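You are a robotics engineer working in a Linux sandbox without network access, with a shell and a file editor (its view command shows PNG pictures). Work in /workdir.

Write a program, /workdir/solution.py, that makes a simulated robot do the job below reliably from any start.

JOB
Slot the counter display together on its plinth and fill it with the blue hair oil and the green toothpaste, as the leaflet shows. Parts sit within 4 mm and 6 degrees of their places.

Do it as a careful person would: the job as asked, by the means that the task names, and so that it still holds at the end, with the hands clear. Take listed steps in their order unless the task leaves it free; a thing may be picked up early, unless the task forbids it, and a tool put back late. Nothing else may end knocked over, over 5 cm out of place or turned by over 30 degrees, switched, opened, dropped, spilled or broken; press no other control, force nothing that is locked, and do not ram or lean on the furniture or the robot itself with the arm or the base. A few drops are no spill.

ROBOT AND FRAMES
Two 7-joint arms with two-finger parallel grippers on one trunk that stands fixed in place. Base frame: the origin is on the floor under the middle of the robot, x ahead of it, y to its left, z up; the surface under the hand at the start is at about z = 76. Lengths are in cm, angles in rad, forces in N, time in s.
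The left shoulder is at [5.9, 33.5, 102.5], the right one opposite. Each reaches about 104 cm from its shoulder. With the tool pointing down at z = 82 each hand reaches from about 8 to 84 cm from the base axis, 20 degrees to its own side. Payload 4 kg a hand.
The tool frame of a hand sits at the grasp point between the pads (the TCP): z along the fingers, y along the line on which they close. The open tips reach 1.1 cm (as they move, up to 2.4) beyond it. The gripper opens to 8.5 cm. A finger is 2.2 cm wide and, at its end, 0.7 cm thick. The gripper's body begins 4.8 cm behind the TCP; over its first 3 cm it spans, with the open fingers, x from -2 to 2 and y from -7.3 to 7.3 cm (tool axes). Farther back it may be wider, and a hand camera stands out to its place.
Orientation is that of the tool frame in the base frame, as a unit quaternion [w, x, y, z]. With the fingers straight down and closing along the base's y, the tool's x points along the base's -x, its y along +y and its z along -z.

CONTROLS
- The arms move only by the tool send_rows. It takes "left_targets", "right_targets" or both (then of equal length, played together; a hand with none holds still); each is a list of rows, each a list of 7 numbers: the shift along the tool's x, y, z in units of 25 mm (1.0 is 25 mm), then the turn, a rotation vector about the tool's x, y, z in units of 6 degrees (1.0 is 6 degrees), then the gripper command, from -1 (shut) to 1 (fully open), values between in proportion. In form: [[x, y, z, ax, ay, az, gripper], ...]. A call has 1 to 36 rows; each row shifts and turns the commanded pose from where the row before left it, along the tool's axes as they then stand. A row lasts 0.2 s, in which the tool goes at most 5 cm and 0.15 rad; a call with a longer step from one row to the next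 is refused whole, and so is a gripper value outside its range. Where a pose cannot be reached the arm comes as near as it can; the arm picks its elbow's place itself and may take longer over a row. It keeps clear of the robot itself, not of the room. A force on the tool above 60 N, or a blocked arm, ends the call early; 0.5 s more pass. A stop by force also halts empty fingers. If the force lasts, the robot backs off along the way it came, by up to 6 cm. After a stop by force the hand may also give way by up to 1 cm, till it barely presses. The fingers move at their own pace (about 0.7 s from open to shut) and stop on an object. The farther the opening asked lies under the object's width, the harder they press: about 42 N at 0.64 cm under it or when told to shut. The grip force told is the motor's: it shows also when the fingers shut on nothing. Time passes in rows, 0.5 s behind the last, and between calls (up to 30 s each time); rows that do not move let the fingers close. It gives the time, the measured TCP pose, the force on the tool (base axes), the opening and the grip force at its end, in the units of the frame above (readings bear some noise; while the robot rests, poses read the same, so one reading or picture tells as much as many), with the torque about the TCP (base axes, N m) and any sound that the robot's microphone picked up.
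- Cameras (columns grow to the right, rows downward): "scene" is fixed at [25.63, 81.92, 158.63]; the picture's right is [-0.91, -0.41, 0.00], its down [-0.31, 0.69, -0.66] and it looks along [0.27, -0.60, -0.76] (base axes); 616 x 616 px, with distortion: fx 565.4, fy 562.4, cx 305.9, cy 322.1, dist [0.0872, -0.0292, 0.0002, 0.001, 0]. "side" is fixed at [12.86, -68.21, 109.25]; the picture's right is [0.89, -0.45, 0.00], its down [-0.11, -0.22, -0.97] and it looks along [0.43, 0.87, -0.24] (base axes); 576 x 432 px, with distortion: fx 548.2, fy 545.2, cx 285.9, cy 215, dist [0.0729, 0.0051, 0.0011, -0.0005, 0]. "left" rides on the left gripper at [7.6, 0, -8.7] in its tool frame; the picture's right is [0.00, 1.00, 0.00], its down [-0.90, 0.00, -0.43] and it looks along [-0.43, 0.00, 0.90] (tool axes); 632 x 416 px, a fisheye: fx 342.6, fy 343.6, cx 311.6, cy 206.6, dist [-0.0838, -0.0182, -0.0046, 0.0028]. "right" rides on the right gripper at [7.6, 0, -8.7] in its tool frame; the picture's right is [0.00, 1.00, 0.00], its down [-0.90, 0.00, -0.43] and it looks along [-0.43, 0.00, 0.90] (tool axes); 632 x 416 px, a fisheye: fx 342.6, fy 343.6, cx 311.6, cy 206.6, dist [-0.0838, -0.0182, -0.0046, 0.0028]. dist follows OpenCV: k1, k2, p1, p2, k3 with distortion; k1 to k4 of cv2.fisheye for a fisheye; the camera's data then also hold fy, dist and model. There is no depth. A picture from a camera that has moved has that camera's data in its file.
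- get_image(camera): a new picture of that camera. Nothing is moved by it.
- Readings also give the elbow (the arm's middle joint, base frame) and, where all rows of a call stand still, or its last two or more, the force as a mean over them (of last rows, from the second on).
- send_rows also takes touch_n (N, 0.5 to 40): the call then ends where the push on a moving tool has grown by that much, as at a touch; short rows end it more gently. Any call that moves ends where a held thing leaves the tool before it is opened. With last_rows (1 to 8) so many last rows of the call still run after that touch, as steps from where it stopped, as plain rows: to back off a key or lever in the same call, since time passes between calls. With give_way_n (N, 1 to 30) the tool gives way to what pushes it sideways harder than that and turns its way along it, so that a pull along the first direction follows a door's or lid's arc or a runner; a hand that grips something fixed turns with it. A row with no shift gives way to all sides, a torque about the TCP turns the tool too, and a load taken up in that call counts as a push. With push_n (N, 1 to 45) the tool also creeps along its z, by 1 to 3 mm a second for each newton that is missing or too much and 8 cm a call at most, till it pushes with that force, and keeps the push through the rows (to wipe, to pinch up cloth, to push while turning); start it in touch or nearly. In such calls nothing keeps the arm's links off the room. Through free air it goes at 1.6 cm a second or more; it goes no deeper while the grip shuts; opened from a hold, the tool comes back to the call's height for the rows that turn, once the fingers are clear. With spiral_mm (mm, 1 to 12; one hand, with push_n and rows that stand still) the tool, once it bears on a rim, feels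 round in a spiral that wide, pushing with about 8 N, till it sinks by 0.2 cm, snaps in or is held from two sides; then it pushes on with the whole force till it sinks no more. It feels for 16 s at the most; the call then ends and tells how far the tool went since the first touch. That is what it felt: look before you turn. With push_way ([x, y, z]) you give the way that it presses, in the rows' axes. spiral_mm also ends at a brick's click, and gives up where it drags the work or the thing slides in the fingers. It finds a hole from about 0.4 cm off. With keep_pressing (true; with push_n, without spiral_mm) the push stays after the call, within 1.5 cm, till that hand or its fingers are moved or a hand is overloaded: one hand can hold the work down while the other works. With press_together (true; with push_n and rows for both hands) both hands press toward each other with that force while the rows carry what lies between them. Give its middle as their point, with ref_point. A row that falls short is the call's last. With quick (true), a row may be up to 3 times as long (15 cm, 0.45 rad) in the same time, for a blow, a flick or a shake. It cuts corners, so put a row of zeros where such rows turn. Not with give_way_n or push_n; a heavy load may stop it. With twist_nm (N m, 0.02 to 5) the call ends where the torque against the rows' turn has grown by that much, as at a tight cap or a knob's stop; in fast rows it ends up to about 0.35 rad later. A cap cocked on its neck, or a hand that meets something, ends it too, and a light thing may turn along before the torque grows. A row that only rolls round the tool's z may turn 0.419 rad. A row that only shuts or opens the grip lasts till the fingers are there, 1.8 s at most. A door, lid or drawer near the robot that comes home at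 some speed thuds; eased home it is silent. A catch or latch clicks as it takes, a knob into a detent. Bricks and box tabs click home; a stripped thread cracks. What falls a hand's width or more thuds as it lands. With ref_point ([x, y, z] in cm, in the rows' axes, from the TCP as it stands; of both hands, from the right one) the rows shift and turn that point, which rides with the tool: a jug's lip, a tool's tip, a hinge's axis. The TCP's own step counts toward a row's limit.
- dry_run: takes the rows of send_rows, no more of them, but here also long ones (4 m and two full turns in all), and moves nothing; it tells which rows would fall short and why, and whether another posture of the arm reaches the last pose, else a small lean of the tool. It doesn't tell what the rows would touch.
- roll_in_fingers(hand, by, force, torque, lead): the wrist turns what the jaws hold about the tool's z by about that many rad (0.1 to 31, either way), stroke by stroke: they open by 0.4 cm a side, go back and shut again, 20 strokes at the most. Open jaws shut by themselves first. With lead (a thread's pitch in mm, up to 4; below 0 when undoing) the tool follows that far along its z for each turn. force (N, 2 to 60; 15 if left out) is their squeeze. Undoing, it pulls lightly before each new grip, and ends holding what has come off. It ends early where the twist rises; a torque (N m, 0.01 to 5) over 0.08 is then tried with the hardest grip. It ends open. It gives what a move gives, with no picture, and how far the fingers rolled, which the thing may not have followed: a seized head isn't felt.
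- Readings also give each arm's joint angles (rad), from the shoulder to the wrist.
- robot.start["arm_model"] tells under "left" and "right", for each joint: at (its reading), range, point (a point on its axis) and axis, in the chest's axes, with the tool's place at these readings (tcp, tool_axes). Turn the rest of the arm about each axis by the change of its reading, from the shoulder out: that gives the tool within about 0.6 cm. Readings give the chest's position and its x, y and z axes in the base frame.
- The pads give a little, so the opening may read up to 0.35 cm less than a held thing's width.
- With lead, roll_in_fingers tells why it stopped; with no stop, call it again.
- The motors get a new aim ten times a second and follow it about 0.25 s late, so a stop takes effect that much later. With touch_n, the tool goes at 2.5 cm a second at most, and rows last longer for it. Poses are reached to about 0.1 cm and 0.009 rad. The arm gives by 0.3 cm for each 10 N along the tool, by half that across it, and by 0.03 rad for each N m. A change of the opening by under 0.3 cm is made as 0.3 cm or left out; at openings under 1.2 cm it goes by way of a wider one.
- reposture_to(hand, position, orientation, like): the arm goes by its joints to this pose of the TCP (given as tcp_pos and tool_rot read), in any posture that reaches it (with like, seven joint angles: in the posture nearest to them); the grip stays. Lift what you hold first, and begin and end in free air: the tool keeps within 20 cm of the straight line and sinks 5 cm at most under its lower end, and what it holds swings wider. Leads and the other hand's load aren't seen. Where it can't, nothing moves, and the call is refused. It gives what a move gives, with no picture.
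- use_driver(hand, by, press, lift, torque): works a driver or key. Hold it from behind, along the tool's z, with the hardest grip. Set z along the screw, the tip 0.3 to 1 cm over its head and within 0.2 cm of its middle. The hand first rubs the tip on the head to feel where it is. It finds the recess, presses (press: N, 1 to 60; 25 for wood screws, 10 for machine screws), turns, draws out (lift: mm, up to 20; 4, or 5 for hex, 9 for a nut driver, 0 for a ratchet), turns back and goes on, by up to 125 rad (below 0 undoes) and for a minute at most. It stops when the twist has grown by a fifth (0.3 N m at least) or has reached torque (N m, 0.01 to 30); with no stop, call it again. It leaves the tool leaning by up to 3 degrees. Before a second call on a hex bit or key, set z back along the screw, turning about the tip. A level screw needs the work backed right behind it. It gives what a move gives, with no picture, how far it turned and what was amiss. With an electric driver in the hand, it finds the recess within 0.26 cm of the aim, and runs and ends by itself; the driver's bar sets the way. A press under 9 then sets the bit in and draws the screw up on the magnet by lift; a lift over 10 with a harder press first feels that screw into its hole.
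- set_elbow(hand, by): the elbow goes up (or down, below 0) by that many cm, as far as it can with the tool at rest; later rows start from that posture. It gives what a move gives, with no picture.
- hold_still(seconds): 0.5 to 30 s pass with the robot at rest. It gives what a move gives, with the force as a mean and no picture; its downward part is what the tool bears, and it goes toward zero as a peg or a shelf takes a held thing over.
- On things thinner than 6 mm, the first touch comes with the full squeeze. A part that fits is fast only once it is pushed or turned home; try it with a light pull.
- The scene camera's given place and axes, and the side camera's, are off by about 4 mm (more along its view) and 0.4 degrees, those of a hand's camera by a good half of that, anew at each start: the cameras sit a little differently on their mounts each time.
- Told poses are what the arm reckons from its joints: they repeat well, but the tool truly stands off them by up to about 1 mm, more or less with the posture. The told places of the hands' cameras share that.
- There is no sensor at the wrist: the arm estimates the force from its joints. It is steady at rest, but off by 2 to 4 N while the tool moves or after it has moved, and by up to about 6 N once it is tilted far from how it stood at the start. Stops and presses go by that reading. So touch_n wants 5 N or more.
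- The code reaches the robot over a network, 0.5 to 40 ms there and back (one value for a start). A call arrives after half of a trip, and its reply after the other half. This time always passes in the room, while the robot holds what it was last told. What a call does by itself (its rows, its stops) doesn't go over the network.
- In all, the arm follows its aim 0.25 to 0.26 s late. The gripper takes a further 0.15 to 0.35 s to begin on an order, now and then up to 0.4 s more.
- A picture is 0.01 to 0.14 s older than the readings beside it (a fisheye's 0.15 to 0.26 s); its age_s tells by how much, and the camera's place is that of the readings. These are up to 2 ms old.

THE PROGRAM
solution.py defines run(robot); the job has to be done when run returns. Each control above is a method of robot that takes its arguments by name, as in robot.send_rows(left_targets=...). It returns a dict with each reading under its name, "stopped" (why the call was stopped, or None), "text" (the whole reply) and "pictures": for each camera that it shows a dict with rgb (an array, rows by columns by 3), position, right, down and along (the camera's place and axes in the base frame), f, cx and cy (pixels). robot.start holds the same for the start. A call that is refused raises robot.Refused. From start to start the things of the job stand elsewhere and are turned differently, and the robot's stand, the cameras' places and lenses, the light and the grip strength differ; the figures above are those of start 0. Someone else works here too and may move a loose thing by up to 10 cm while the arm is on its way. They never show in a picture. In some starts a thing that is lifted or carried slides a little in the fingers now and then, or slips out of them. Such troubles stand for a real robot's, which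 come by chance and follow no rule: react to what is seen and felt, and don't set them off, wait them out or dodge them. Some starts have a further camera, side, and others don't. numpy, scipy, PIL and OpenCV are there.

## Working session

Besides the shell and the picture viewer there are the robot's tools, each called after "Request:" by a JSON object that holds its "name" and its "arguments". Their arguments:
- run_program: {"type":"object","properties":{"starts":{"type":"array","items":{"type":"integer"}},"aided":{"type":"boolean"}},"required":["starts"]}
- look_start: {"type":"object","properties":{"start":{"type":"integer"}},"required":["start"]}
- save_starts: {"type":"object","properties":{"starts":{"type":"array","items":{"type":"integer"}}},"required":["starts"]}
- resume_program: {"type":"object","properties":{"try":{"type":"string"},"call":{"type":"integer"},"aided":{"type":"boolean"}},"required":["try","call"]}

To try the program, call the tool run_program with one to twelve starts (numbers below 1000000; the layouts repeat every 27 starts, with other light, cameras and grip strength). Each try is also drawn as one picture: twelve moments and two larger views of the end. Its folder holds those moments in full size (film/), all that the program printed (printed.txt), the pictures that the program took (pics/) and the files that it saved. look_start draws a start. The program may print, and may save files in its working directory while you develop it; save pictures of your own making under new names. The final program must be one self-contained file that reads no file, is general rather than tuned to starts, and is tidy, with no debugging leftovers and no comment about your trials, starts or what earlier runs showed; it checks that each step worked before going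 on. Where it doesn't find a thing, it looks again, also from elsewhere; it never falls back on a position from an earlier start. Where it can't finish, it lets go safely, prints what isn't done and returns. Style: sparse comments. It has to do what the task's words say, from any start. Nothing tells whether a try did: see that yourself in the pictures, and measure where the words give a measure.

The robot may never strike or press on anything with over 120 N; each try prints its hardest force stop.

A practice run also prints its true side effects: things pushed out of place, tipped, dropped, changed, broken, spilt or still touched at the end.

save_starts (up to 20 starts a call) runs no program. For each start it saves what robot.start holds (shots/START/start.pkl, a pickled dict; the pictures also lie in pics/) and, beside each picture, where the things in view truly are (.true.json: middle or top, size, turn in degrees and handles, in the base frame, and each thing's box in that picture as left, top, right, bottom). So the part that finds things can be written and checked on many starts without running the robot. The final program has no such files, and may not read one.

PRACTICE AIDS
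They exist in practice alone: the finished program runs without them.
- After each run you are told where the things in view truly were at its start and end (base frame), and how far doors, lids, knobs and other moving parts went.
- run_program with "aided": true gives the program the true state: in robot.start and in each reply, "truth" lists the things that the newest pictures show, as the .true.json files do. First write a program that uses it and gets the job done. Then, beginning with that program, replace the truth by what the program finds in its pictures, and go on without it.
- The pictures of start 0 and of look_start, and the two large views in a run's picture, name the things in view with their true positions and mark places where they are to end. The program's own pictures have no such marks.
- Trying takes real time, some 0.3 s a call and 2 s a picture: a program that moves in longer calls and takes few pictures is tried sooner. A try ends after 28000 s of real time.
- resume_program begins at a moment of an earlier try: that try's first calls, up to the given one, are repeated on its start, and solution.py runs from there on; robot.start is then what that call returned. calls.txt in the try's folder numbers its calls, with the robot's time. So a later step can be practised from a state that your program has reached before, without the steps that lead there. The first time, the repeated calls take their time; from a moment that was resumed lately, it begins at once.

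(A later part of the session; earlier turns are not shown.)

```bash
cd /workdir && cat src/f_table.py src/g_plan.py
```

```text
# ---------------------------------------------------------------- what is where

SUNK = PLINTH_TOP - GROOVE_FLOOR
# how far a part goes down from its first touch to its seat
DEPTH = {PANEL: SUNK, YELLOW: TAB, RED: TAB, HEADER: 16.5 - FORK[1] + NOTCH,
         CARTON: YELLOW_TAB[1] + 0.5 - SUNK, BOTTLE: RED_TAB[1] + 0.5 - SUNK}
ROW = {PANEL: 0, YELLOW: YELLOW_TAB[0], CARTON: YELLOW_TAB[0], RED: RED_TAB[0], BOTTLE: RED_TAB[0], HEADER: FORK[0]}
HALF_TURN = pose(rotation=rot(np.pi * Z))
# how far a pose may be off, along and about its axes
NUDGED = (0.25, 0.25, 0.06, 0.002, 0.002, 0.013)
SEATED = (0.1, 0.1, 0.04, 0.01, 0.01, 0.012)


def sags(views):
    return [view.sag for view in views]


def flips(shape):
    return [np.eye(4)] + [HALF_TURN] * (shape is not PANEL)


def turned(shape, T, vector):
    return T @ pose(shape.middle, rot(vector)) @ pose(-shape.middle)


def lookalikes(T):
    """The poses in which a carton has much the same outline."""
    return [turned(CARTON, turned(CARTON, T, end * X), quarter * np.pi / 2 * Z) for end in (0, np.pi) for quarter in range(4)]


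def facing(T, eye):
    """How large a carton's front looks from the eye."""
    way = eye - apply(T, CARTON.middle - Y)
    return -way @ T[:3, 1] / (way @ way)


class Kit:
    """Things that stand together, with their stand."""

    def __init__(self, name, members, *stand):
        self.name, self.stand, self.members = name, Thing(name, Bulk(*stand)), dict(members)

    def put(self, T):
        self.stand.T = T
        for thing, place in self.members.items():
            thing.T = None if T is None else T @ place

    @property
    def things(self):
        return [self.stand, *self.members]


class Table:
    def __init__(self):
        self.rng = np.random.default_rng(0)
        self.plinth, self.header = Thing("plinth", PLINTH), Thing("header card", HEADER)
        self.yellow, self.red = Thing("yellow shelf", YELLOW), Thing("red shelf", RED)
        self.panels = [Thing("side panel", PANEL) for _ in range(2)]
        self.cartons = [Thing("toothpaste carton", CARTON) for _ in range(5)]
        self.bottles = [Thing("hair oil bottle", BOTTLE) for _ in range(5)]
        self.steps = [self.panels, [self.yellow], [self.red], self.cartons, self.bottles, [self.header]]
        self.parts = [thing for step in self.steps for thing in step]
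        self.kits = [
            Kit("plinth", [(self.plinth, pose())]),
            Kit("shelves", [(self.red, pose((0, -3.8, 1.6))), (self.yellow, pose((0, 3.8, 1.6)))],
                box(-9.6, -8.6, -6.3, 6.3, 0, 1.5), box(8.6, 9.6, -6.3, 6.3, 0, 1.5), box(-9, 9, -0.8, 0.8, 0, 0.5)),
            Kit("side panels", [(panel, pose((x, 0, 0.6))) for panel, x in zip(self.panels, (-4, 4))],
                box(-7.5, 7.5, -7.2, 7.2, 0, 2.2)),
            Kit("goods", [(thing, pose((4.8 * (i - 2), y, 0.6))) for row, y in ((self.bottles, -3), (self.cartons, 3))
                          for i, thing in enumerate(row)], box(-12.2, 12.2, -5.4, 5.4, 0, 3.4)),
            Kit("header card", [(self.header, pose((0, 0, 0.5)))], box(-6, 6, -2.5, 2.5, 0, 2))]
        self.homes = {thing: (kit, place) for kit in self.kits for thing, place in kit.members.items()}
        self.scene = [self.plinth, *self.parts, *(kit.stand for kit in self.kits)]
        self.clutter = []
        self.placed = {}          # thing: its slot in the display

    @property
    def display(self):
        return [self.plinth, *self.placed]

    @property
    def area(self):
        """The corners of the stretch of table that the stands cover."""
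        points = lattice([b for thing in (self.plinth, *(kit.stand for kit in self.kits)) for b in thing.boxes()], 30)
        return np.array([points.min(0), points.max(0)])[:, :2]

    def next_step(self):
        return next(filter(None, ([thing for thing in step if thing not in self.placed] for step in self.steps)), [])

    def obstacles(self, *without, also=()):
        boxes = [b for thing in self.scene + self.clutter if thing not in without for b in thing.boxes()]
        return Boxes([*boxes, *also, box(10, 120, -90, 110, TABLE - 20, TABLE)])

    def bearers(self, shape):
        return {PANEL: [], CARTON: [self.yellow], BOTTLE: [self.red]}.get(shape, self.panels)

    def seat(self, shape, slot):
        """Where a part belongs, going by the parts that carry it as they were last seen."""
        if shape is PANEL:
            return self.plinth.T @ pose((slot * SPAN, 0, GROOVE_FLOOR))
        if shape in (CARTON, BOTTLE):
            shelf, = self.bearers(shape)
            along = shelf.T[:3, 0] * np.sign(shelf.T[:3, 0] @ self.plinth.T[:3, 0])
            x, y, z = apply(shelf.T, 0.5 * Z) + slot * PITCH * along
            return pose((x, y, z - DEPTH[shape]), rot(heading(along) * Z))
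        z = {YELLOW: YELLOW_TAB[1], RED: RED_TAB[1], HEADER: FORK[1] - NOTCH}[shape]
        a, b = (apply(panel.T, (0, ROW[shape], z + DEPTH[shape])) for panel in sorted(self.panels, key=self.placed.get))
        return pose((a + b) / 2 - DEPTH[shape] * Z, rot(heading(b - a) * Z))

    def play(self, shape, slot):
        """How far a part can be moved in its seat toward its exact place on the plinth."""
        exact = np.array([slot * (SPAN if shape is PANEL else PITCH), ROW[shape]])
        return np.clip(0.7 * (exact - offset(self.plinth.T, self.seat(shape, slot))[:2]), -0.13, 0.13)

    def free_slots(self, shape):
        """The side panels are set from the right, the goods from the left."""
        taken = [slot for thing, slot in self.placed.items() if thing.shape is shape]
        slots = set({PANEL: (-1, 1), CARTON: range(-2, 3), BOTTLE: range(-2, 3)}.get(shape, [0])) - set(taken)
        if any(bearer not in self.placed for bearer in self.bearers(shape)):
            return []
        return sorted(slots, key=lambda slot: np.linalg.norm(self.seat(shape, slot)[:3, 3] - shoulder("right")), reverse=shape is not PANEL)

    def sits(self, thing, slot, slack=1.0):
        shape = thing.shape
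        limits = np.array({PANEL: (0.35, 2 * DEG), CARTON: (0.45, 5 * DEG), BOTTLE: (0.45, 5 * DEG)}.get(shape, (0.4, 3 * DEG)))
        middle = pose(shape.middle)
        return any((apart(self.seat(shape, slot) @ flip @ middle, thing.T @ middle) < slack * limits).all() for flip in flips(shape))

    def enter(self, thing):
        """Notes whether a part is in the display, in its stand or loose."""
        kit, place = self.homes[thing]
        self.placed.pop(thing, None)
        kit.members.pop(thing, None)
        if thing.T is not None:
            self.placed.update((thing, slot) for slot in self.free_slots(thing.shape) if self.sits(thing, slot))
            if np.linalg.norm(thing.middle - apply(kit.stand.T @ place, thing.shape.middle)) < 0.4:
                kit.members[thing] = inv(kit.stand.T) @ thing.T

    def fit(self, things, views, spread, frame=None, cameras=()):
        body = Body(things, spread, frame)
        body.grope(views, self.scene, self.rng)
        settle([body], views, self.scene, cameras)
        return body

    def confirm(self, things, views, spread, frame=None, cameras=()):
        """Corrects the things' poses by the views; false if these show that they are not there."""
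        for scale in (1, 3):
            body = self.fit(things, views, np.multiply(spread, scale), frame, cameras)
            note("confirm", things[0].name, len(things), offset(body.expected, body.T), body.support, body.shown)
            if body.support >= 0.55:
                return True
            body.put(body.expected)
        return body.shown < 12

    def find_kit(self, kit, views):
        """Looks for a kit on the whole table at first, and later round its last place."""
        before, best = kit.stand.T, None
        hull = np.vstack([apply(place, thing.shape.hull) for thing, place in kit.members.items()]) * [1, 1, 0]
        middle, turn = pose(hull.mean(0)), min(1.2 / np.ptp(hull, axis=0).max(), 0.25)
        kit.put(None)
        for score, T in Scan(views, [self.plinth, *self.parts]).search([(t.shape, place) for t, place in kit.members.items()], 4, before):
            if best and (score < 0.8 * best[2] or best[0] > 0.7):
                break
            fits = []
            for view in views:
                kit.put(T)
                fits.append(self.fit(kit.things, [view], [0.6, 0.6, 0.2, 0.005, 0.005, turn], T @ middle))
            fits = sorted((body for body in fits if body.shown > 30), key=lambda body: -body.support)
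            if len(fits) > 1 and (not best or fits[1].support + score > best[0] + best[2]):
                mean = np.mean([offset(body.expected, body.T) for body in fits[:2]], 0)
                best = fits[1].support, T @ middle @ nudge(mean * [1, 1, 0, 0, 0, 1]) @ inv(middle), score
        note("kit", kit.name, best and (best[0], best[2]))
        found = bool(best) and best[0] > 0.55
        kit.put(best[1] if found else before)
        return found

    def find_display(self, views):
        kit = Kit("display", [(thing, inv(self.plinth.T) @ thing.T) for thing in self.display])
        kit.put(self.plinth.T)
        return self.find_kit(kit, views) and self.confirm(self.display, views, [0.3, 0.3, 0.06, 0.002, 0.002, 0.02])

    def find_clutter(self, views):
        self.clutter, scan = [], Scan(views, [self.plinth, *self.parts])
        for name, (bulk, patches) in CLUTTER.items():
            beside = self.clutter[0].T if self.clutter and name == "spray bottle" else None
            (score, T), = scan.search([(patch, pose()) for patch in patches], 1, beside, 22)
            note("clutter", name, score, T[:2, 3], heading(T[:3, 0]) / DEG)
            if score > 0.1:
                self.clutter.append(Thing(name, bulk, T))

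    def calibrate(self, views, mounts):
        """Finds how the cameras sit on their mounts, from the same things seen from many sides."""
        bodies = [Body(kit.things, [1, 1, 0.08, 0.001, 0.001, 0.1]) for kit in self.kits]
        matches = []
        for kit, body in zip(self.kits[:2], bodies):
            for view in views:
                alone = self.fit(kit.things, [view], [0.6, 0.6, 0.3, 0.005, 0.005, 0.02])
                if alone.shown > 60 and alone.support > 0.6:
                    for thing, line in alone.outlines([view], self.scene, 4):
                        line.match(1.0)
                        matches.append((body, thing, line))
                alone.put(alone.expected)
        cameras = [*mounts, *(view.sag for view in views if view.name in HANDS)]
        for scale in (10, 4, 2):
            adjust(matches, bodies + cameras, scale)
        for kit, body in zip(self.kits[2:], bodies[2:]):
            body.put(self.fit(kit.things, views, [0.5, 0.5, 0.05, 0.001, 0.001, 0.03]).T)
        settle(bodies, views, self.scene, cameras)
        note("calibrated", len(matches), [b.support for b in bodies])

    def overlap(self, thing):
        """From 0 where a part is clear of the table and the other parts, to 1 where it would be deep in them."""
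        hollow = [kit.stand for kit in self.kits] + [self.plinth] * (thing.shape is PANEL)
        solid = self.obstacles(thing, *self.clutter, *hollow)
        return ramp(-solid.gap(apply(thing.T, thing.shape.hull), 1), 0.3, 1)

    def trial(self, thing, T, views):
        """Fits a part from a rough pose; gives how well the pictures bear it out there, and the pose."""
        shape, thing.T = thing.shape, T
        spread = [0.5, 0.5, 0.5, *np.minimum(1.0 / np.hypot(*(np.roll(shape.hi - shape.lo, k) for k in (1, 2))), 0.25)]
        body = self.fit([thing], views, spread, T @ pose(shape.middle), sags(views))
        for view in views:
            view.sag.T = view.sag.expected
        return ((body.support + body.backing.mean()) / 2 - 0.3 * self.overlap(thing)) * ramp(body.shown, 20, 60), thing.T

    def find_loose(self, thing, scan, spot):
        """Fits a part that may lie any way round at a spot; gives how well the pictures bear that out."""
        shape, views = thing.shape, scan.views
        places = [self.seat(shape, slot) for slot in self.free_slots(shape)]
        places += [kit.stand.T @ place for other, (kit, place) in self.homes.items() if other.shape is shape]
        guesses = [T for T in places if np.linalg.norm(apply(T, shape.hull) - spot, axis=1).min() < 2.5]
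        rolls = {CARTON: range(0, 90, 30), BOTTLE: range(0, 180, 45)}.get(shape, [0])
        pivot = pose({BOTTLE: 4.3 * Z}.get(shape, shape.middle))
        found = scan.tumble(shape, spot, self.rng)
        guesses += [T @ pivot @ pose(rotation=rot(end * X) @ rot(roll * DEG * Z)) @ inv(pivot) for score, T in found[:3]
                    for roll in rolls for end in (0, np.pi)[:1 + (shape in (BOTTLE, HEADER))] if score > 0.8 * found[0][0]]
        fits = sorted((self.trial(thing, T, views) for T in guesses), key=lambda fit: -fit[0])
        fits += [self.trial(thing, T @ pose(shift * shape.axis), views) for _, T in fits[:2] for shift in (-2.6, -1.3, 0, 1.3, 2.6)]
        support, thing.T = max(fits, key=lambda fit: fit[0])
        if shape in (YELLOW, RED) and thing.T[2, 2] < 0:
            thing.T = turned(shape, thing.T, np.pi * X)
        note("loose", spot, [s for s, _ in found[:3]], sorted([s for s, _ in fits])[:-4:-1], thing=thing, views=views, fits=fits)
        return support

    def read_print(self, carton, views):
        """Turns a carton's pose the right way round, by the lines of print on its faces; true if they leave no doubt."""
        z, x = np.mgrid[1.3:9.71:0.05, -0.7:0.71:0.05]
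        wide = (abs(z - 5.45) < 1.9) * ((abs(x + 0.23) < 0.25) + 0.8 * (abs(x - 0.4) < 0.13))
        narrow = (abs(z - 5.55) < 3.25) * (abs(z - 7.15) > 0.25) * (abs(x) < 0.25)
        inks = [ndimage.gaussian_filter(np.float32(ink), 1.3)[3:-3, 3:-3] for ink in (wide, narrow)]
        poses, others, votes = lookalikes(carton.T), self.obstacles(carton, *self.clutter), 0.03 * np.eye(8)[0]
        for (k, T), view in itertools.product(enumerate(poses), views):
            size = view.focal[0] * facing(T, view.T[:3, 3])
            if size > 6:
                uv, seen = view.sees(apply(T, np.dstack([x, 0 * x - 1, z])), others)
                face = np.log(sample(view.image, uv).mean(2) + 5)
                face -= np.linspace(face[:15].mean(0), face[-15:].mean(0), len(face))
                for quarter, ink in enumerate(inks):
                    likeness = cv2.matchTemplate(face, ink, cv2.TM_CCOEFF_NORMED).max()
                    votes[k // 4 * 4 + (k + quarter) % 2] += max(likeness, 0.3) * ramp(size, 5, 10) * (seen.mean() > 0.9)
        second, best = np.argsort(votes)[-2:]
        carton.T = poses[votes.argmax()]
        note("print", votes[[0, 1, 4, 5]], thing=carton)
        return votes[best] - votes[second] > 0.12


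# ---------------------------------------------------------------- grasps

# Two faces that the pads can take, depth back from their tips; at the given tilts the part can be set in its place.
Pinch = namedtuple("Pinch", "contact axis width depth play tilts cost", defaults=((), 0))
Move = namedtuple("Move", "cost hand grasp T slot flip", defaults=(None, None))


def pinches(shape):
    if shape is CARTON:
        return [Pinch((0, 0, z), axis, width, 1.5, 1.4, tilts, cost)
                for z, tilts in ((9.6, range(0, 60, 8)), (8.4, (40, 48, 56)), (5.5, ()), (3.4, ()), (1.4, ()))
                for axis, width, cost in ((Y, 1.9, 0), (X, 2.1, 0.7))]
    if shape is BOTTLE:
        return ([Pinch((0, 0, 9.6), axis, 1.5, 1.05, 1.6, range(0, 60, 8)) for axis in (X, Y)]
                + [Pinch((0, 0, z), axis, width, 1.2, 1.4) for z in (1.7, 3.4, 5.2) for axis, width in ((X, 2.68), (Y, 1.88))])
    if shape is PANEL:
        return ([Pinch((0, 0.8, 5.3), X, 0.6, 1.7, 2.0, (24, 32)), Pinch((0, 5.1, 13.5), X, 0.6, 1.8, 2.0, (0, 8, 16), 5)]
                + [Pinch((0, y, z), X, 0.6, 1.2, 2.0) for y, z in ((-4, 2.5), (0, 1.8), (4.2, 2), (4.4, 6), (5.1, 10))]
                + [Pinch((0, 5.1, z), Y, 1.8, 1.2, 1.6) for z in (9.2, 10.2, 11.4, 12.8, 14.4, 16)]
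                + [Pinch((0, y, height / 2), Z, height, 1.2, 1.6) for y, height in ((-0.7, 6.6), (-3.4, 5.95), (-5.7, 4.6))])
    if shape is HEADER:
        return ([Pinch((x, 0, 5.8), Y, 0.4, 1.8, 2.2, range(0, 30, 8), abs(x) / 3) for x in (0, -3, 3, -5, 5)]
                + [Pinch((x, 0, z), Y, 0.4, 1.2, 2.2) for x, z in ((-10.7, 4), (10.7, 4), (-5, 1.7), (5, 1.7))]
                + [Pinch((x, 0, 3.75), Z, 7.5, 1.0, 1.0) for x in (0, -3, 3, -6, 6, -8.8, 8.8)])
    out = [Pinch((x, 0, 0.25), Y, 4.4, 1.5, 1.4, range(0, 30, 8) if shape is YELLOW and abs(x) < 4 else (), abs(x) / 2)
           for x in PITCH * np.arange(-2.5, 3, 0.5)]
    out += [Pinch((x, y, 0.25), Z, 0.5, 1.0, 2.0) for x in PITCH * np.arange(-2.5, 3) for y in (-1.2, 1.2)]
    return out + [Pinch((x, y, 0.25), Y, 1.1, 1.5, 1.0, (0, 8, 16) if abs(x) < 4 else (), abs(x) / 2)
                  for x in PITCH * np.arange(-2, 3) for y in (-1.66, 1.66) if shape is RED]


class Grasp:
    """T is the tool in the part's frame. A plate held by its edges can roll about the hinge."""

    def __init__(self, shape, pinch, side, tilt):
        y, z = side * pinch.axis, X if pinch.axis[2] else -Z
        axes = np.c_[np.cross(y, z), y, z] @ rot(-tilt * DEG * Y)
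        self.shape, self.contact, self.width, self.depth = shape, np.array(pinch.contact), pinch.width, pinch.depth
        if shape in (YELLOW, RED, BOTTLE) and abs(tilt) <= 60:
            self.depth = min(self.depth, (self.depth - 1.1 * abs(np.sin(tilt * DEG))) / np.cos(tilt * DEG))
        self.T = pose(self.contact - axes[:, 2] * (tip(self.width) - self.depth), axes)
        self.open, self.loose = self.width + pinch.play, self.width + 0.6
        self.shut = max(self.width - (0.25 if shape is CARTON else 0.7), 0)
        self.hinge = np.cross(y, np.eye(3)[np.argmin(shape.hi - shape.lo)]) * (shape not in (CARTON, BOTTLE))
        self.seats = tilt in pinch.tilts and (shape is not PANEL or side < 0)
        self.cost = pinch.cost + (tilt / 25) ** 2 * (3 if shape in (YELLOW, RED) else 1)

    def at(self, T, opening=None):
        grasp = copy.copy(self)
        grasp.T, grasp.open = T, opening or self.open
        return grasp

    @cached_property
    def possible(self):
        surface = apply(inv(self.T), np.vstack([self.shape.points[::2], self.shape.hull]))
        return self.depth > 0 and all(Boxes(finger_boxes(width) + BODY_BOXES).gap(surface, 1) > 0.03 for width in (self.loose, self.open))

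    def leaves_room(self, other):
        if not -0.65 < self.T[:3, 2] @ other.T[:3, 2] < 0.45 or np.linalg.norm(self.contact - other.contact) < 3 or not other.possible:
            return False
        hand = Boxes(moved(inv(other.T) @ self.T, finger_boxes(self.width) + finger_boxes(self.open) + BODY_BOXES))
        return hand.gap(BODY_POINTS, 3) > 2.5 and all(hand.gap(hand_points(other.open) - back * Z, 1) > 0.9 for back in (0, 3))


GRASPS = {shape: [Grasp(shape, pinch, side, tilt) for pinch in pinches(shape) for side in (1, -1)
                  for tilt in {*pinch.tilts, *range(-165, 181, 15)}] for shape in DEPTH}


def other_hand(hand):
    return HANDS[hand == "left"]


def upward(T):
    """The steepest way up between the pads."""
    return unit(Z - T[2, 1] * T[:3, 1])


def reaching(cost, grasp, T, lift, *where):
    for hand in HANDS:
        worst = max(0, *(strain(hand, shifted(T, up * Z)) for up in (0, lift)))
        if worst < 1:
            yield Move(cost + 2 * worst ** 2 + ramp(abs(wind(hand, T) - 165 * DEG), 150 * DEG, 180 * DEG), hand, grasp, T, *where)


def picks(table, thing, grasps, shift=0):
    """Ways to take a part where it lies, easiest first. The fingertips stop short of what it lies on."""
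    obstacles, place, out = table.obstacles(thing), shifted(thing.T, shift), []
    for grasp in grasps:
        T, less = place @ grasp.T, 0
        if T[2, 2] > -0.55 or not grasp.possible:
            continue
        tips = np.array([(x, y * (grasp.width / 2 + 0.3), tip(grasp.width)) for x in (-1.1, 1.1) for y in (-1, 1)])
        for _ in range(2):
            less += max(0.03 - obstacles.gap(apply(T, tips - less * Z), 1), 0) / -T[2, 2]
        if less > grasp.depth:
            continue
        T = T @ pose(-less * Z)
        body_gap = obstacles.gap(apply(T, BODY_POINTS), 3)
        for opening in (grasp.open, grasp.loose):
            gaps = [obstacles.gap(apply(T, hand_points(opening)) + up * upward(T), 1) for up in (0, 0.8, 2.5, 4)]
            if min(gaps) > 0.03 and body_gap > 0.8:
                cost = ramp(min(gaps[1:]), 0.8, 0) + 0.7 * ramp(body_gap, 2.5, 0.8) + 0.3 * less + (1 + T[2, 2]) + 2 * (opening < grasp.open)
                lever = np.linalg.norm((apply(thing.T, grasp.contact) - thing.middle)[:2])
                out += reaching(cost + lever / 15, grasp.at(inv(place) @ T, opening), T, 6)
                break
    return sorted(out, key=lambda move: move.cost)


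def puts(table, thing, slot, grasps, slack=0.0):
    """Ways to set a part into a slot, easiest first."""
    obstacles, out = table.obstacles(thing), []
    for grasp, flip in itertools.product([grasp for grasp in grasps if grasp.seats and grasp.possible], flips(thing.shape)):
        T = table.seat(thing.shape, slot) @ flip @ grasp.T
        gap, body_gap = (obstacles.gap(apply(T, points), 3) + slack for points in (hand_points(grasp.loose), BODY_POINTS))
        if gap > 0.02 and body_gap > 0.8:
            out += reaching(grasp.cost + 1.5 * ramp(gap, 0.8, 0) + 0.7 * ramp(body_gap, 2.5, 0.8), grasp, T, DEPTH[thing.shape] + 4, slot, flip)
    return sorted(out, key=lambda move: move.cost)


def takers(hand, grasp, goals):
    """Grasps for the other hand beside this one: first those that can set the part, then those that can pass it back."""
    ready = dict.fromkeys(goal.grasp for goal in goals if goal.hand != hand)
    yield from ((0, taker) for taker in ready if grasp.leaves_room(taker))
    wanted = list(dict.fromkeys(goal.grasp for goal in goals))[:6]
    for taker in sorted(GRASPS[grasp.shape], key=lambda g: abs(g.T[:3, 2] @ grasp.T[:3, 2]) + np.linalg.norm(g.contact - g.shape.middle) / 10):
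        if any(taker.leaves_room(goal) for goal in wanted) and grasp.leaves_room(taker):
            yield 1, taker


def meetings(table, hand, giver, taker):
    """Poses of a part in the air at which both hands have it, each leaning in from its own side."""
    left, right = (grasp.T[:3, 2] for grasp in ((giver, taker) if hand == "left" else (taker, giver)))
    down, across = unit(left + right), unit(right - left)
    frame = pose((giver.contact + taker.contact) / 2, np.c_[np.cross(across, down), across, down])
    ahead = np.clip(table.area[0, 0] + 10, 46, 54)
    for z, tilt, yaw, x in itertools.product((94, 100, 107, 114), (15, 40, -10), (0, -25, 25), (ahead, ahead - 8)):
        yield pose((x, 0, z), aimed(yaw * DEG, tilt * DEG)) @ inv(frame)


def way_out(table, thing):
    """The shift that frees a part from what it stands in or lies under, so that it can go straight up."""
    hull = apply(thing.T, thing.shape.hull)
    ways = sorted((way for way in (*thing.T[:3, :3].T, *-thing.T[:3, :3].T) if way[2] > -0.1), key=lambda way: -way[2])
    obstacles = table.obstacles(thing)
    least = min(obstacles.gap(hull), 0) - 0.2
    if least < -0.7:
        return 3 * ways[0]
    for length, way in itertools.product((0, 2, 4, 6, 9, 12), ways):
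        steps = [s * way for s in np.arange(0, length, 0.5)] + [length * way + s * Z for s in np.arange(0, 9, 0.25)]
        if all(obstacles.gap(hull + step, 1) > least for step in steps):
            return (length + 0.5) * way + 0.2 * Z if length else 0 * Z
    return 0 * Z


def drags(table, thing):
    """Ways to draw a part, with shut fingertips on its top, to where they can get round it; each with its shift."""
    hull, obstacles = apply(thing.T, thing.shape.hull), table.obstacles(thing)
    least, middle, along = min(obstacles.gap(hull), 0) - 0.25, hull.mean(0), thing.T[:3, :3] @ thing.shape.axis
    bounds = np.vstack([table.area, middle[:2]]) - middle[:2]
    shifts, touches = [], []
    for length, angle in itertools.product((1.5, 4, 8, 12), range(0, 360, 20)):
        shift = np.r_[np.clip(length * rot(angle * DEG * Z)[:2, 0], bounds.min(0), bounds.max(0)), 0]
        if all(obstacles.gap(hull + s * shift, 1) > least for s in np.linspace(0, 1, 12)):
            shifts.append((len(picks(table, thing, GRASPS[thing.shape], shift)) / (4 + length), shift))
    for aside, yaw, tilt in itertools.product((0, -3.5, 3.5), range(0, 360, 30), (0, 20, 40)):
        top = hull[np.linalg.norm(hull - middle - aside * along - Z, axis=1).argmin()]
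        touches += reaching(abs(aside) + tilt / 20, None, pose(top, aimed(yaw * DEG, tilt * DEG)) @ pose(-tip(0) * Z), 4)
    for worth, shift in sorted(shifts, key=lambda option: -option[0]):
        clear = (move for move in sorted(touches, key=lambda move: move.cost) if worth and all(
            obstacles.gap(apply(move.T, hand_points(0)) + step, 1) > 0.15 for step in (3 * Z, 0, shift / 2, shift)))
        yield from ((move, shift) for move in itertools.islice(clear, 2))
```

```bash
cd /workdir && sed -n 1,330p src/h_job.py
```

```text
# ---------------------------------------------------------------- getting about and looking

Hold = namedtuple("Hold", "hand thing grasp")
PARKED = {"left": pose((43, 55, 111), aimed(0.95)), "right": pose((45, -51, 111), aimed(-0.85))}


def view_pose(target, yaw, tilt, distance):
    R = aimed(yaw * DEG, tilt * DEG)
    return pose(target - R @ (LENS + distance * np.array([-0.28, 0, 0.96])), R)


class Worker:
    def __init__(self, robot):
        self.robot, self.arms, self.table, self.hold = robot, Arms(robot), Table(), None
        self.fixed = [name for name in robot.start["pictures"] if name not in HANDS]
        self.mounts = {name: Unknown(np.eye(4), np.repeat([0.25, 0.005], 3)) for name in HANDS}
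        self.mounts.update({name: Unknown(np.eye(4), [0.5, 0.5, 1, 0.009, 0.009, 0.009]) for name in self.fixed})

    def carry(self):
        if self.hold:
            hand, thing, grasp = self.hold
            thing.T = self.arms.tool(hand) @ inv(grasp.T)
            if not self.arms.holds(hand):
                self.hold = None
                self.arms.jaw[hand] = grasp.open
                self.arms.line(hand, shifted(self.arms.aim[hand], 6 * Z), 1.0)
                raise Trouble(f"the {thing.name} slipped out of the fingers", thing)

    def route(self, hand, goal):
        """A way to the goal that keeps the hand and its load clear of everything, and that the arm can follow."""
        arms, without = self.arms, []
        start = arms.aim[hand]
        points = np.vstack([hand_points(width) for width in {round(arms.width(hand), 1), round(max(arms.width(hand), arms.jaw[hand]), 1)}])
        if self.hold and self.hold.hand == hand:
            points, without = np.vstack([points, apply(inv(self.hold.grasp.T), self.hold.thing.shape.hull)]), [self.hold.thing]
        obstacles = self.table.obstacles(*without, also=arm_boxes(arms.now, other_hand(hand)))
        ends = [(T[:3, 3], obstacles.gap(apply(T, points))) for T in (start, goal)]
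        if ends[1][1] < 0 or strain(hand, goal) > 1.12:
            return None

        def clear(T, least=-np.inf):
            wanted = min(2.5, *(gap - 0.3 + 0.15 * max(np.linalg.norm(T[:2, 3] - p[:2]) - 0.5, 0) for p, gap in ends))
            return obstacles.gap(apply(eased(hand, T), points), 2.6) >= max(wanted, least)

        turn = turn_between(hand, start, arms.wound(hand), goal)
        top = max(start[2, 3], goal[2, 3])
        for turn in (turn, turn - np.copysign(2 * np.pi, turn)):
            refused = 0
            for z in (0, *(top + np.array([0, 3, 6, 9, 13, 17, 22, 28]))):
                a, b = (shifted(T, max(z - T[2, 3], 0) * Z) for T in (start, goal))
                if (refused < 2 and all(clear(T, 0.8) for T in [a, *glide(a, b, turn, 1.5)])
                        and all(map(clear, glide(start, a, step=1.5) + glide(b, goal, step=1.5)))):
                    marks = [eased(hand, T) for T in glide(start, a, step=2) + glide(a, b, turn) + glide(b, goal, step=2)]
                    poses = [T for A, B in zip([start, *marks], [*marks, goal]) for T in glide(A, B, step=3.1, angle=0.135)]
                    if arms.reaches(hand, poses):
                        return poses
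                    refused += 1
        return None

    def travel(self, hand, goal):
        poses = self.route(hand, goal)
        stopped = self.arms.follow(hand, poses) if poses else "no clear way"
        note("travel", hand, goal[:3, 3], stopped) if stopped else None
        self.carry()
        if poses and (self.arms.now["stopped"] or self.arms.presses(hand)):
            self.arms.line(hand, shifted(self.arms.tool(hand), 5 * Z), 1.0)
            raise Trouble(f"something is in the way of the {hand} hand", self.table.plinth)
        return not stopped

    def park(self, hand):
        arms, goal = self.arms, PARKED[hand]
        there = apart(arms.tool(hand), goal)[0] < 2 or self.travel(hand, goal)
        if arms.twisted(hand) and (there or self.travel(hand, eased(hand, shifted(arms.aim[hand], (118 - arms.aim[hand][2, 3]) * Z)))):
            arms.untwist(hand, goal)
            self.carry()

    def views(self, *cameras):
        self.arms.rest()
        self.carry()
        return [View(name, self.robot.get_image(camera=name)["pictures"][name], self.mounts[name], self.arms.now) for name in cameras]

    def open_wide(self, hand, goal):
        """Goes there with the fingers out of the camera's way, if there is room for that."""
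        if self.arms.twisted(hand):
            self.park(hand)
        for self.arms.jaw[hand] in (8.5, self.arms.jaw[hand], 2.5):
            if self.travel(hand, goal):
                return True
        self.arms.jaw[hand] = self.arms.width(hand)
        return False

    def view_from(self, hand, T):
        return self.views(hand) if self.open_wide(hand, T) else []

    def viewpoints(self, hands, target, tilts, distances):
        obstacles = self.table.obstacles()
        for hand, yaw, tilt, distance in itertools.product(hands, range(-180, 180, 15), tilts, distances):
            T = view_pose(target, yaw, tilt, distance)
            if strain(hand, T) < 0.7 and elbow_ahead(hand, T) > 0.05 and T[0, 3] > 24 and obstacles.gap(apply(T, hand_points(8.5)), 3.1) > 3:
                yield hand, T, apply(T, LENS)

    def view_from_best(self, options):
        for _, hand, T in sorted(options, key=lambda option: -option[0])[:30:2]:
            self.park(other_hand(hand))
            if self.open_wide(hand, T):
                return self.views(hand)
        return []

    def look_at(self, target, views):
        """One more view of the target, from where little hides it and it has not been seen yet."""
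        sights = [unit(target - view.T[:3, 3]) for view in views if view.close_to(target)]
        obstacles, marks, options = self.table.obstacles(), target + lattice([box(-4, 4, -4, 4, 0, 2)], 2), []
        for hand, T, eye in self.viewpoints(HANDS, target, (-12, 5, 20), (31,)):
            fresh = min([0.7] + [np.linalg.norm(unit(target - eye) - sight) for sight in sights])
            effort = abs(wind(hand, T) - self.arms.wound(hand)) + apart(self.arms.aim[hand], T)[0] / 25
            options.append((fresh * (1.2 - obstacles.hide(eye, marks).mean()) - 0.03 * effort, hand, T))
        return self.view_from_best(options)

    def surround(self, target, views, count):
        for _ in range(count - sum(view.close_to(target) for view in views)):
            views += self.look_at(target, views)

    def watch(self, way=0 * Z):
        """Sets the free hand's camera to see the held part from its side, after it has gone that way; gives the cameras to use."""
        worker, thing, _ = self.hold
        boxes, middle = arm_boxes(self.arms.now, worker), thing.middle + way
        arm, others = Boxes(boxes + moved(pose(way), boxes)), self.table.obstacles(thing)
        marks, options = apply(thing.T, thing.shape.hull) + way, []
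        for hand, T, eye in self.viewpoints([other_hand(worker)], middle, (20, 35), (28, 36, 46)):
            shown = 1 - (arm.hide(eye, marks) | others.hide(eye, marks)).mean()
            across = abs(unit(middle - eye) @ self.arms.tool(worker)[:3, 1])
            if arm.gap(apply(T, hand_points(8.5)), 8) > 7:
                options.append((shown * min(across, 0.65) * 50 / (np.linalg.norm(middle - eye) + 20), hand, T))
        for worth, hand, T in sorted(options, key=lambda option: -option[0])[:8]:
            if self.travel(hand, T):
                note("watch", worth)
                return [hand] + self.fixed * int(worth < 0.25)
        return self.fixed

    def survey(self):
        table, start = self.table, self.robot.start
        views, missing = [View(name, picture, self.mounts[name], start) for name, picture in start["pictures"].items()], table.kits
        for x, y, yaw, tilt in ((33, 0, 0, 0.2), (50, 8, 0.5, 0), (42, -8, 1.2, 0)):
            views += self.view_from("right", pose((x + 8, -16 - y, 110), aimed(-yaw, tilt)))
            views += self.view_from("left", pose((x, 38 + y, 110), aimed(yaw + 0.1, tilt)))
            missing = [kit for kit in missing if not table.find_kit(kit, views)]
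            if not missing:
                break
        else:
            raise Trouble("could not find the " + " or the ".join(kit.name for kit in missing))
        table.find_clutter(views)
        if table.plinth.T[:3, 1] @ [1, 0.5, 0] < 0:
            table.kits[0].put(table.plinth.T @ HALF_TURN)
        for hand, kit, side in (("right", table.kits[1], -1), ("left", table.kits[0], 1)):
            for yaw, tilt, distance in ((0, 15, 27), (90, -5, 33), (180, -20, 25), (270, 0, 30)):
                views += self.view_from(hand, view_pose(kit.stand.T[:3, 3] + 2 * Z, side * yaw, tilt, distance))
            self.park(hand)
        table.calibrate(views, self.mounts.values())
        table.find_clutter(views)

    def orient(self, carton, before, views):
        """Tells which way round a carton lies: as before if it has hardly turned, or else by its print."""
        carton.T = min(lookalikes(carton.T), key=lambda T: apart(before, T)[1])
        if apart(before, carton.T)[1] < 25 * DEG and carton.T[2, 2] > 0.9:
            return
        obstacles = self.table.obstacles(carton)
        for face in sorted(lookalikes(carton.T)[:4], key=lambda T: T[2, 1]):
            if self.table.read_print(carton, views):
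                break
            marks = apply(face, [(0, -1.2, z) for z in (2, 4, 7, 9)])
            options = [(facing(face, eye) * (not obstacles.hide(eye, marks).any()), hand, T)
                       for hand, T, eye in self.viewpoints(HANDS, carton.middle, (-12, 5, 20, 35), (22, 28))]
            views += self.view_from_best([option for option in options if option[0] > 0.02])
        self.table.read_print(carton, views)
        self.table.trial(carton, carton.T, views)

    def still_in_kit(self, thing, views):
        table, kit = self.table, self.table.homes[thing][0]
        if thing not in kit.members:
            return False
        self.surround(thing.middle, views, 3)
        if not table.confirm(kit.things, views, NUDGED, cameras=sags(views)):
            if not (table.find_kit(kit, views) and table.confirm(kit.things, views, NUDGED, cameras=sags(views))):
                return False
        if not table.confirm([thing], views, SEATED):
            return False
        table.enter(thing)
        return True

    def locate(self, thing, views):
        """Looks for a part from side after side, first close to where it was."""
        if self.still_in_kit(thing, views):
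            return
        table, before, near = self.table, thing.T, thing.middle
        target = np.r_[near[:2], TABLE + 3]
        elsewhere = sorted((np.array([x, y, TABLE + 6]) for x in (42, 62) for y in (-25, 0, 25, 50)), key=lambda p: np.linalg.norm(p - near))
        thing.T, looks = None, 0
        table.enter(thing)
        while elsewhere and looks < 6:
            views += self.look_at(target, views)
            self.surround(target, views, 2)
            scan = Scan(views, table.scene + table.clutter)
            target = scan.spot(thing.shape.colour, near)
            note("spot", target)
            if target is None:
                target = elsewhere.pop(0)
                continue
            looks += 1
            if looks > 1 and table.find_loose(thing, scan, target) > 0.76 - 0.04 * looks:
                if thing.shape is CARTON:
                    self.orient(thing, before, views)
                return table.enter(thing)
            thing.T = None
        thing.T = before
        raise Trouble(f"could not find the {thing.name}", thing)

    def review(self, views):
        """Checks the display and each part in it."""
        table = self.table
        self.surround(table.plinth.middle + 4 * Z, views, 3)
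        if not (table.confirm(table.display, views, NUDGED, cameras=sags(views)) or table.find_display(views)):
            raise Trouble("could not find the display", table.plinth)
        for thing in list(table.placed)[::-1]:
            loaded = any(thing in table.bearers(other.shape) for other in table.placed)
            if not (loaded or table.confirm([thing], views, SEATED) and table.sits(thing, table.placed[thing])):
                self.locate(thing, views)


# ---------------------------------------------------------------- the job

# a part's spread between the pads, along the tool's axes and about its x and y
FIRM, SLID = (0.06, 0.07, 0.05, 0.012, 0.015), (0.4, 0.08, 0.4, 0.015, 0.08)


def feelers(shape):
    """For each attempt, the shifts along and across the display and the twists with which a part feels its way in."""
    def around(*steps):
        return [0 * X] + [sign * step for step in steps for sign in (1, -1)]

    if shape is CARTON:           # it swings in the light grip at each touch, and has to be measured again
        return [[aside] for aside in [0 * X] + around(0.16 * X, 0.16 * Y)]
    if shape in (YELLOW, RED):
        return 4 * [around(0.1 * X, 0.2 * X, 0.3 * X)]
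    return 2 * [around(0.16 * X, 0.16 * Y), around(*[7 * DEG * Z] * (shape is BOTTLE), 0.2 * (X + Y), 0.2 * (X - Y))]


class Job(Worker):
    passes = 0

    def plans(self, thing):
        """Ways to take a part, each with a way to set it; then those after which the other hand has to take over."""
        table, grasps = self.table, GRASPS[thing.shape]
        slots, direct = table.free_slots(thing.shape), picks(table, thing, [grasp for grasp in grasps if grasp.seats])
        for slot in slots:
            goals = puts(table, thing, slot, dict.fromkeys(pick.grasp for pick in direct))
            yield [(pick.cost + put.cost + 0.15 * abs(wind(pick.hand, pick.T) - wind(pick.hand, put.T)), pick, put)
                   for pick in direct for put in goals if pick[1:3] == put[1:3]]
        goals = puts(table, thing, slots[0], grasps)
        yield [(pick.cost + 2 * relay, pick, None) for pick in picks(table, thing, grasps)[:50]
               for relay, _ in itertools.islice(takers(pick.hand, pick.grasp, goals), 1)]

    def choose(self, things, vary):
        table = self.table
        side = 1 if things[0].shape is PANEL else -1
        for thing in sorted(things, key=lambda thing: (thing in table.homes[thing][0].members, side * thing.T[1, 3])):
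            for plans in self.plans(thing):
                for cost, pick, put in sorted(plans, key=lambda plan: plan[0] + vary * table.rng.random())[:8]:
                    hand, above = pick.hand, shifted(pick.T, 5.5 * upward(pick.T))
                    self.park(other_hand(hand))
                    onward = [pick.T, above]
                    if put:
                        over = shifted(put.T, (DEPTH[thing.shape] + 3) * Z)
                        onward += glide(above, over, turn_between(hand, above, wind(hand, above), over), 8, 0.4) + [put.T]
                    self.arms.jaw[hand] = pick.grasp.open
                    there = self.route(hand, above)
                    note("plan", thing.name, hand, put and put.slot, cost, pick.grasp.contact, pick.grasp.T[:3, 2], wind(hand, pick.T) / DEG, bool(there))
                    if there and self.arms.reaches(hand, there[::-6][::-1] + onward):
                        return thing, pick
        self.drag(things[0])
        raise Trouble(f"no arm can bring the {things[0].name} to its place", things[0])

    def drag(self, thing):
        arms = self.arms
        for (_, hand, _, T, *_), shift in drags(self.table, thing):
            self.park(other_hand(hand))
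            arms.grip(hand, 0)
            if self.travel(hand, shifted(T, 3 * Z)):
                arms.line(hand, shifted(T, -0.5 * Z), 0.3, touch_n=6)
                arms.line(hand, shifted(arms.aim[hand], shift), 0.5, push_n=8, push_way=(-T[2, :3]).tolist())
                note("dragged", hand, shift, arms.force(hand), arms.now["stopped"])
                arms.line(hand, shifted(arms.tool(hand), 5 * Z), 1.0)
                thing.T = shifted(thing.T, shift)
                return

    def take(self, hand, thing, grasp, way):
        """Closes a hand on a part, coming from that way; gives the grasp as it turned out."""
        arms, T = self.arms, thing.T @ grasp.T
        arms.grip(hand, grasp.open)
        stopped = (arms.line(hand, shifted(T, 4 * way)) or arms.line(hand, T, 0.5, touch_n=10)
                   or arms.trim(hand, T, np.zeros((1, 3)), 0.08))
        note("before grip", stopped, offset(T, arms.tool(hand)), thing=thing)
        if not stopped or apart(arms.tool(hand), T)[0] < 0.35:
            arms.grip(hand, grasp.shut)
            arms.rest()
            note("gripped", arms.width(hand), arms.now[hand + "_grasp_force"], arms.force(hand), thing=thing)
            if arms.holds(hand) and -0.37 < arms.width(hand) - grasp.width < 0.3:
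                return grasp.at(grasp.T @ nudge(offset(T, arms.tool(hand)) * [1, 0, 1, 0, 1, 0]))
            arms.grip(hand, grasp.open)
        arms.line(hand, shifted(T, 5.5 * way), 1.0)
        raise Trouble(f"the fingers did not get hold of the {thing.name}", None if self.hold else thing)

    def fetch(self, things, vary):
        table, arms = self.table, self.arms
        thing, (_, hand, grasp, T, *_) = self.choose(things, vary)
        if not self.open_wide(hand, shifted(T, 5.5 * upward(T))):
            raise Trouble(f"the {hand} hand did not get to the {thing.name}", thing)
        views, kit = self.views(hand), table.homes[thing][0]
        at_home = thing in kit.members
        if not (table.confirm(kit.things if at_home else [thing], views, [0.3, 0.3, 0.05, 0.002, 0.002, 0.015 if at_home else 0.05], pose(thing.middle))
                and table.confirm([thing], views, SEATED, pose(thing.middle))):
            raise Trouble(f"the {thing.name} is not where it was", thing)
        self.hold = Hold(hand, thing, self.take(hand, thing, grasp, upward(T)))
        kit.members.pop(thing, None)
        start, out = arms.aim[hand], 0 * Z if at_home else way_out(table, thing)
        note("way out", out) if not at_home else None
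        free = shifted(start, out)
        stopped = arms.follow(hand, glide(start, free, step=0.7) + glide(free, shifted(free, 4 * Z), step=0.7), touch_n=20)
        self.carry()
```

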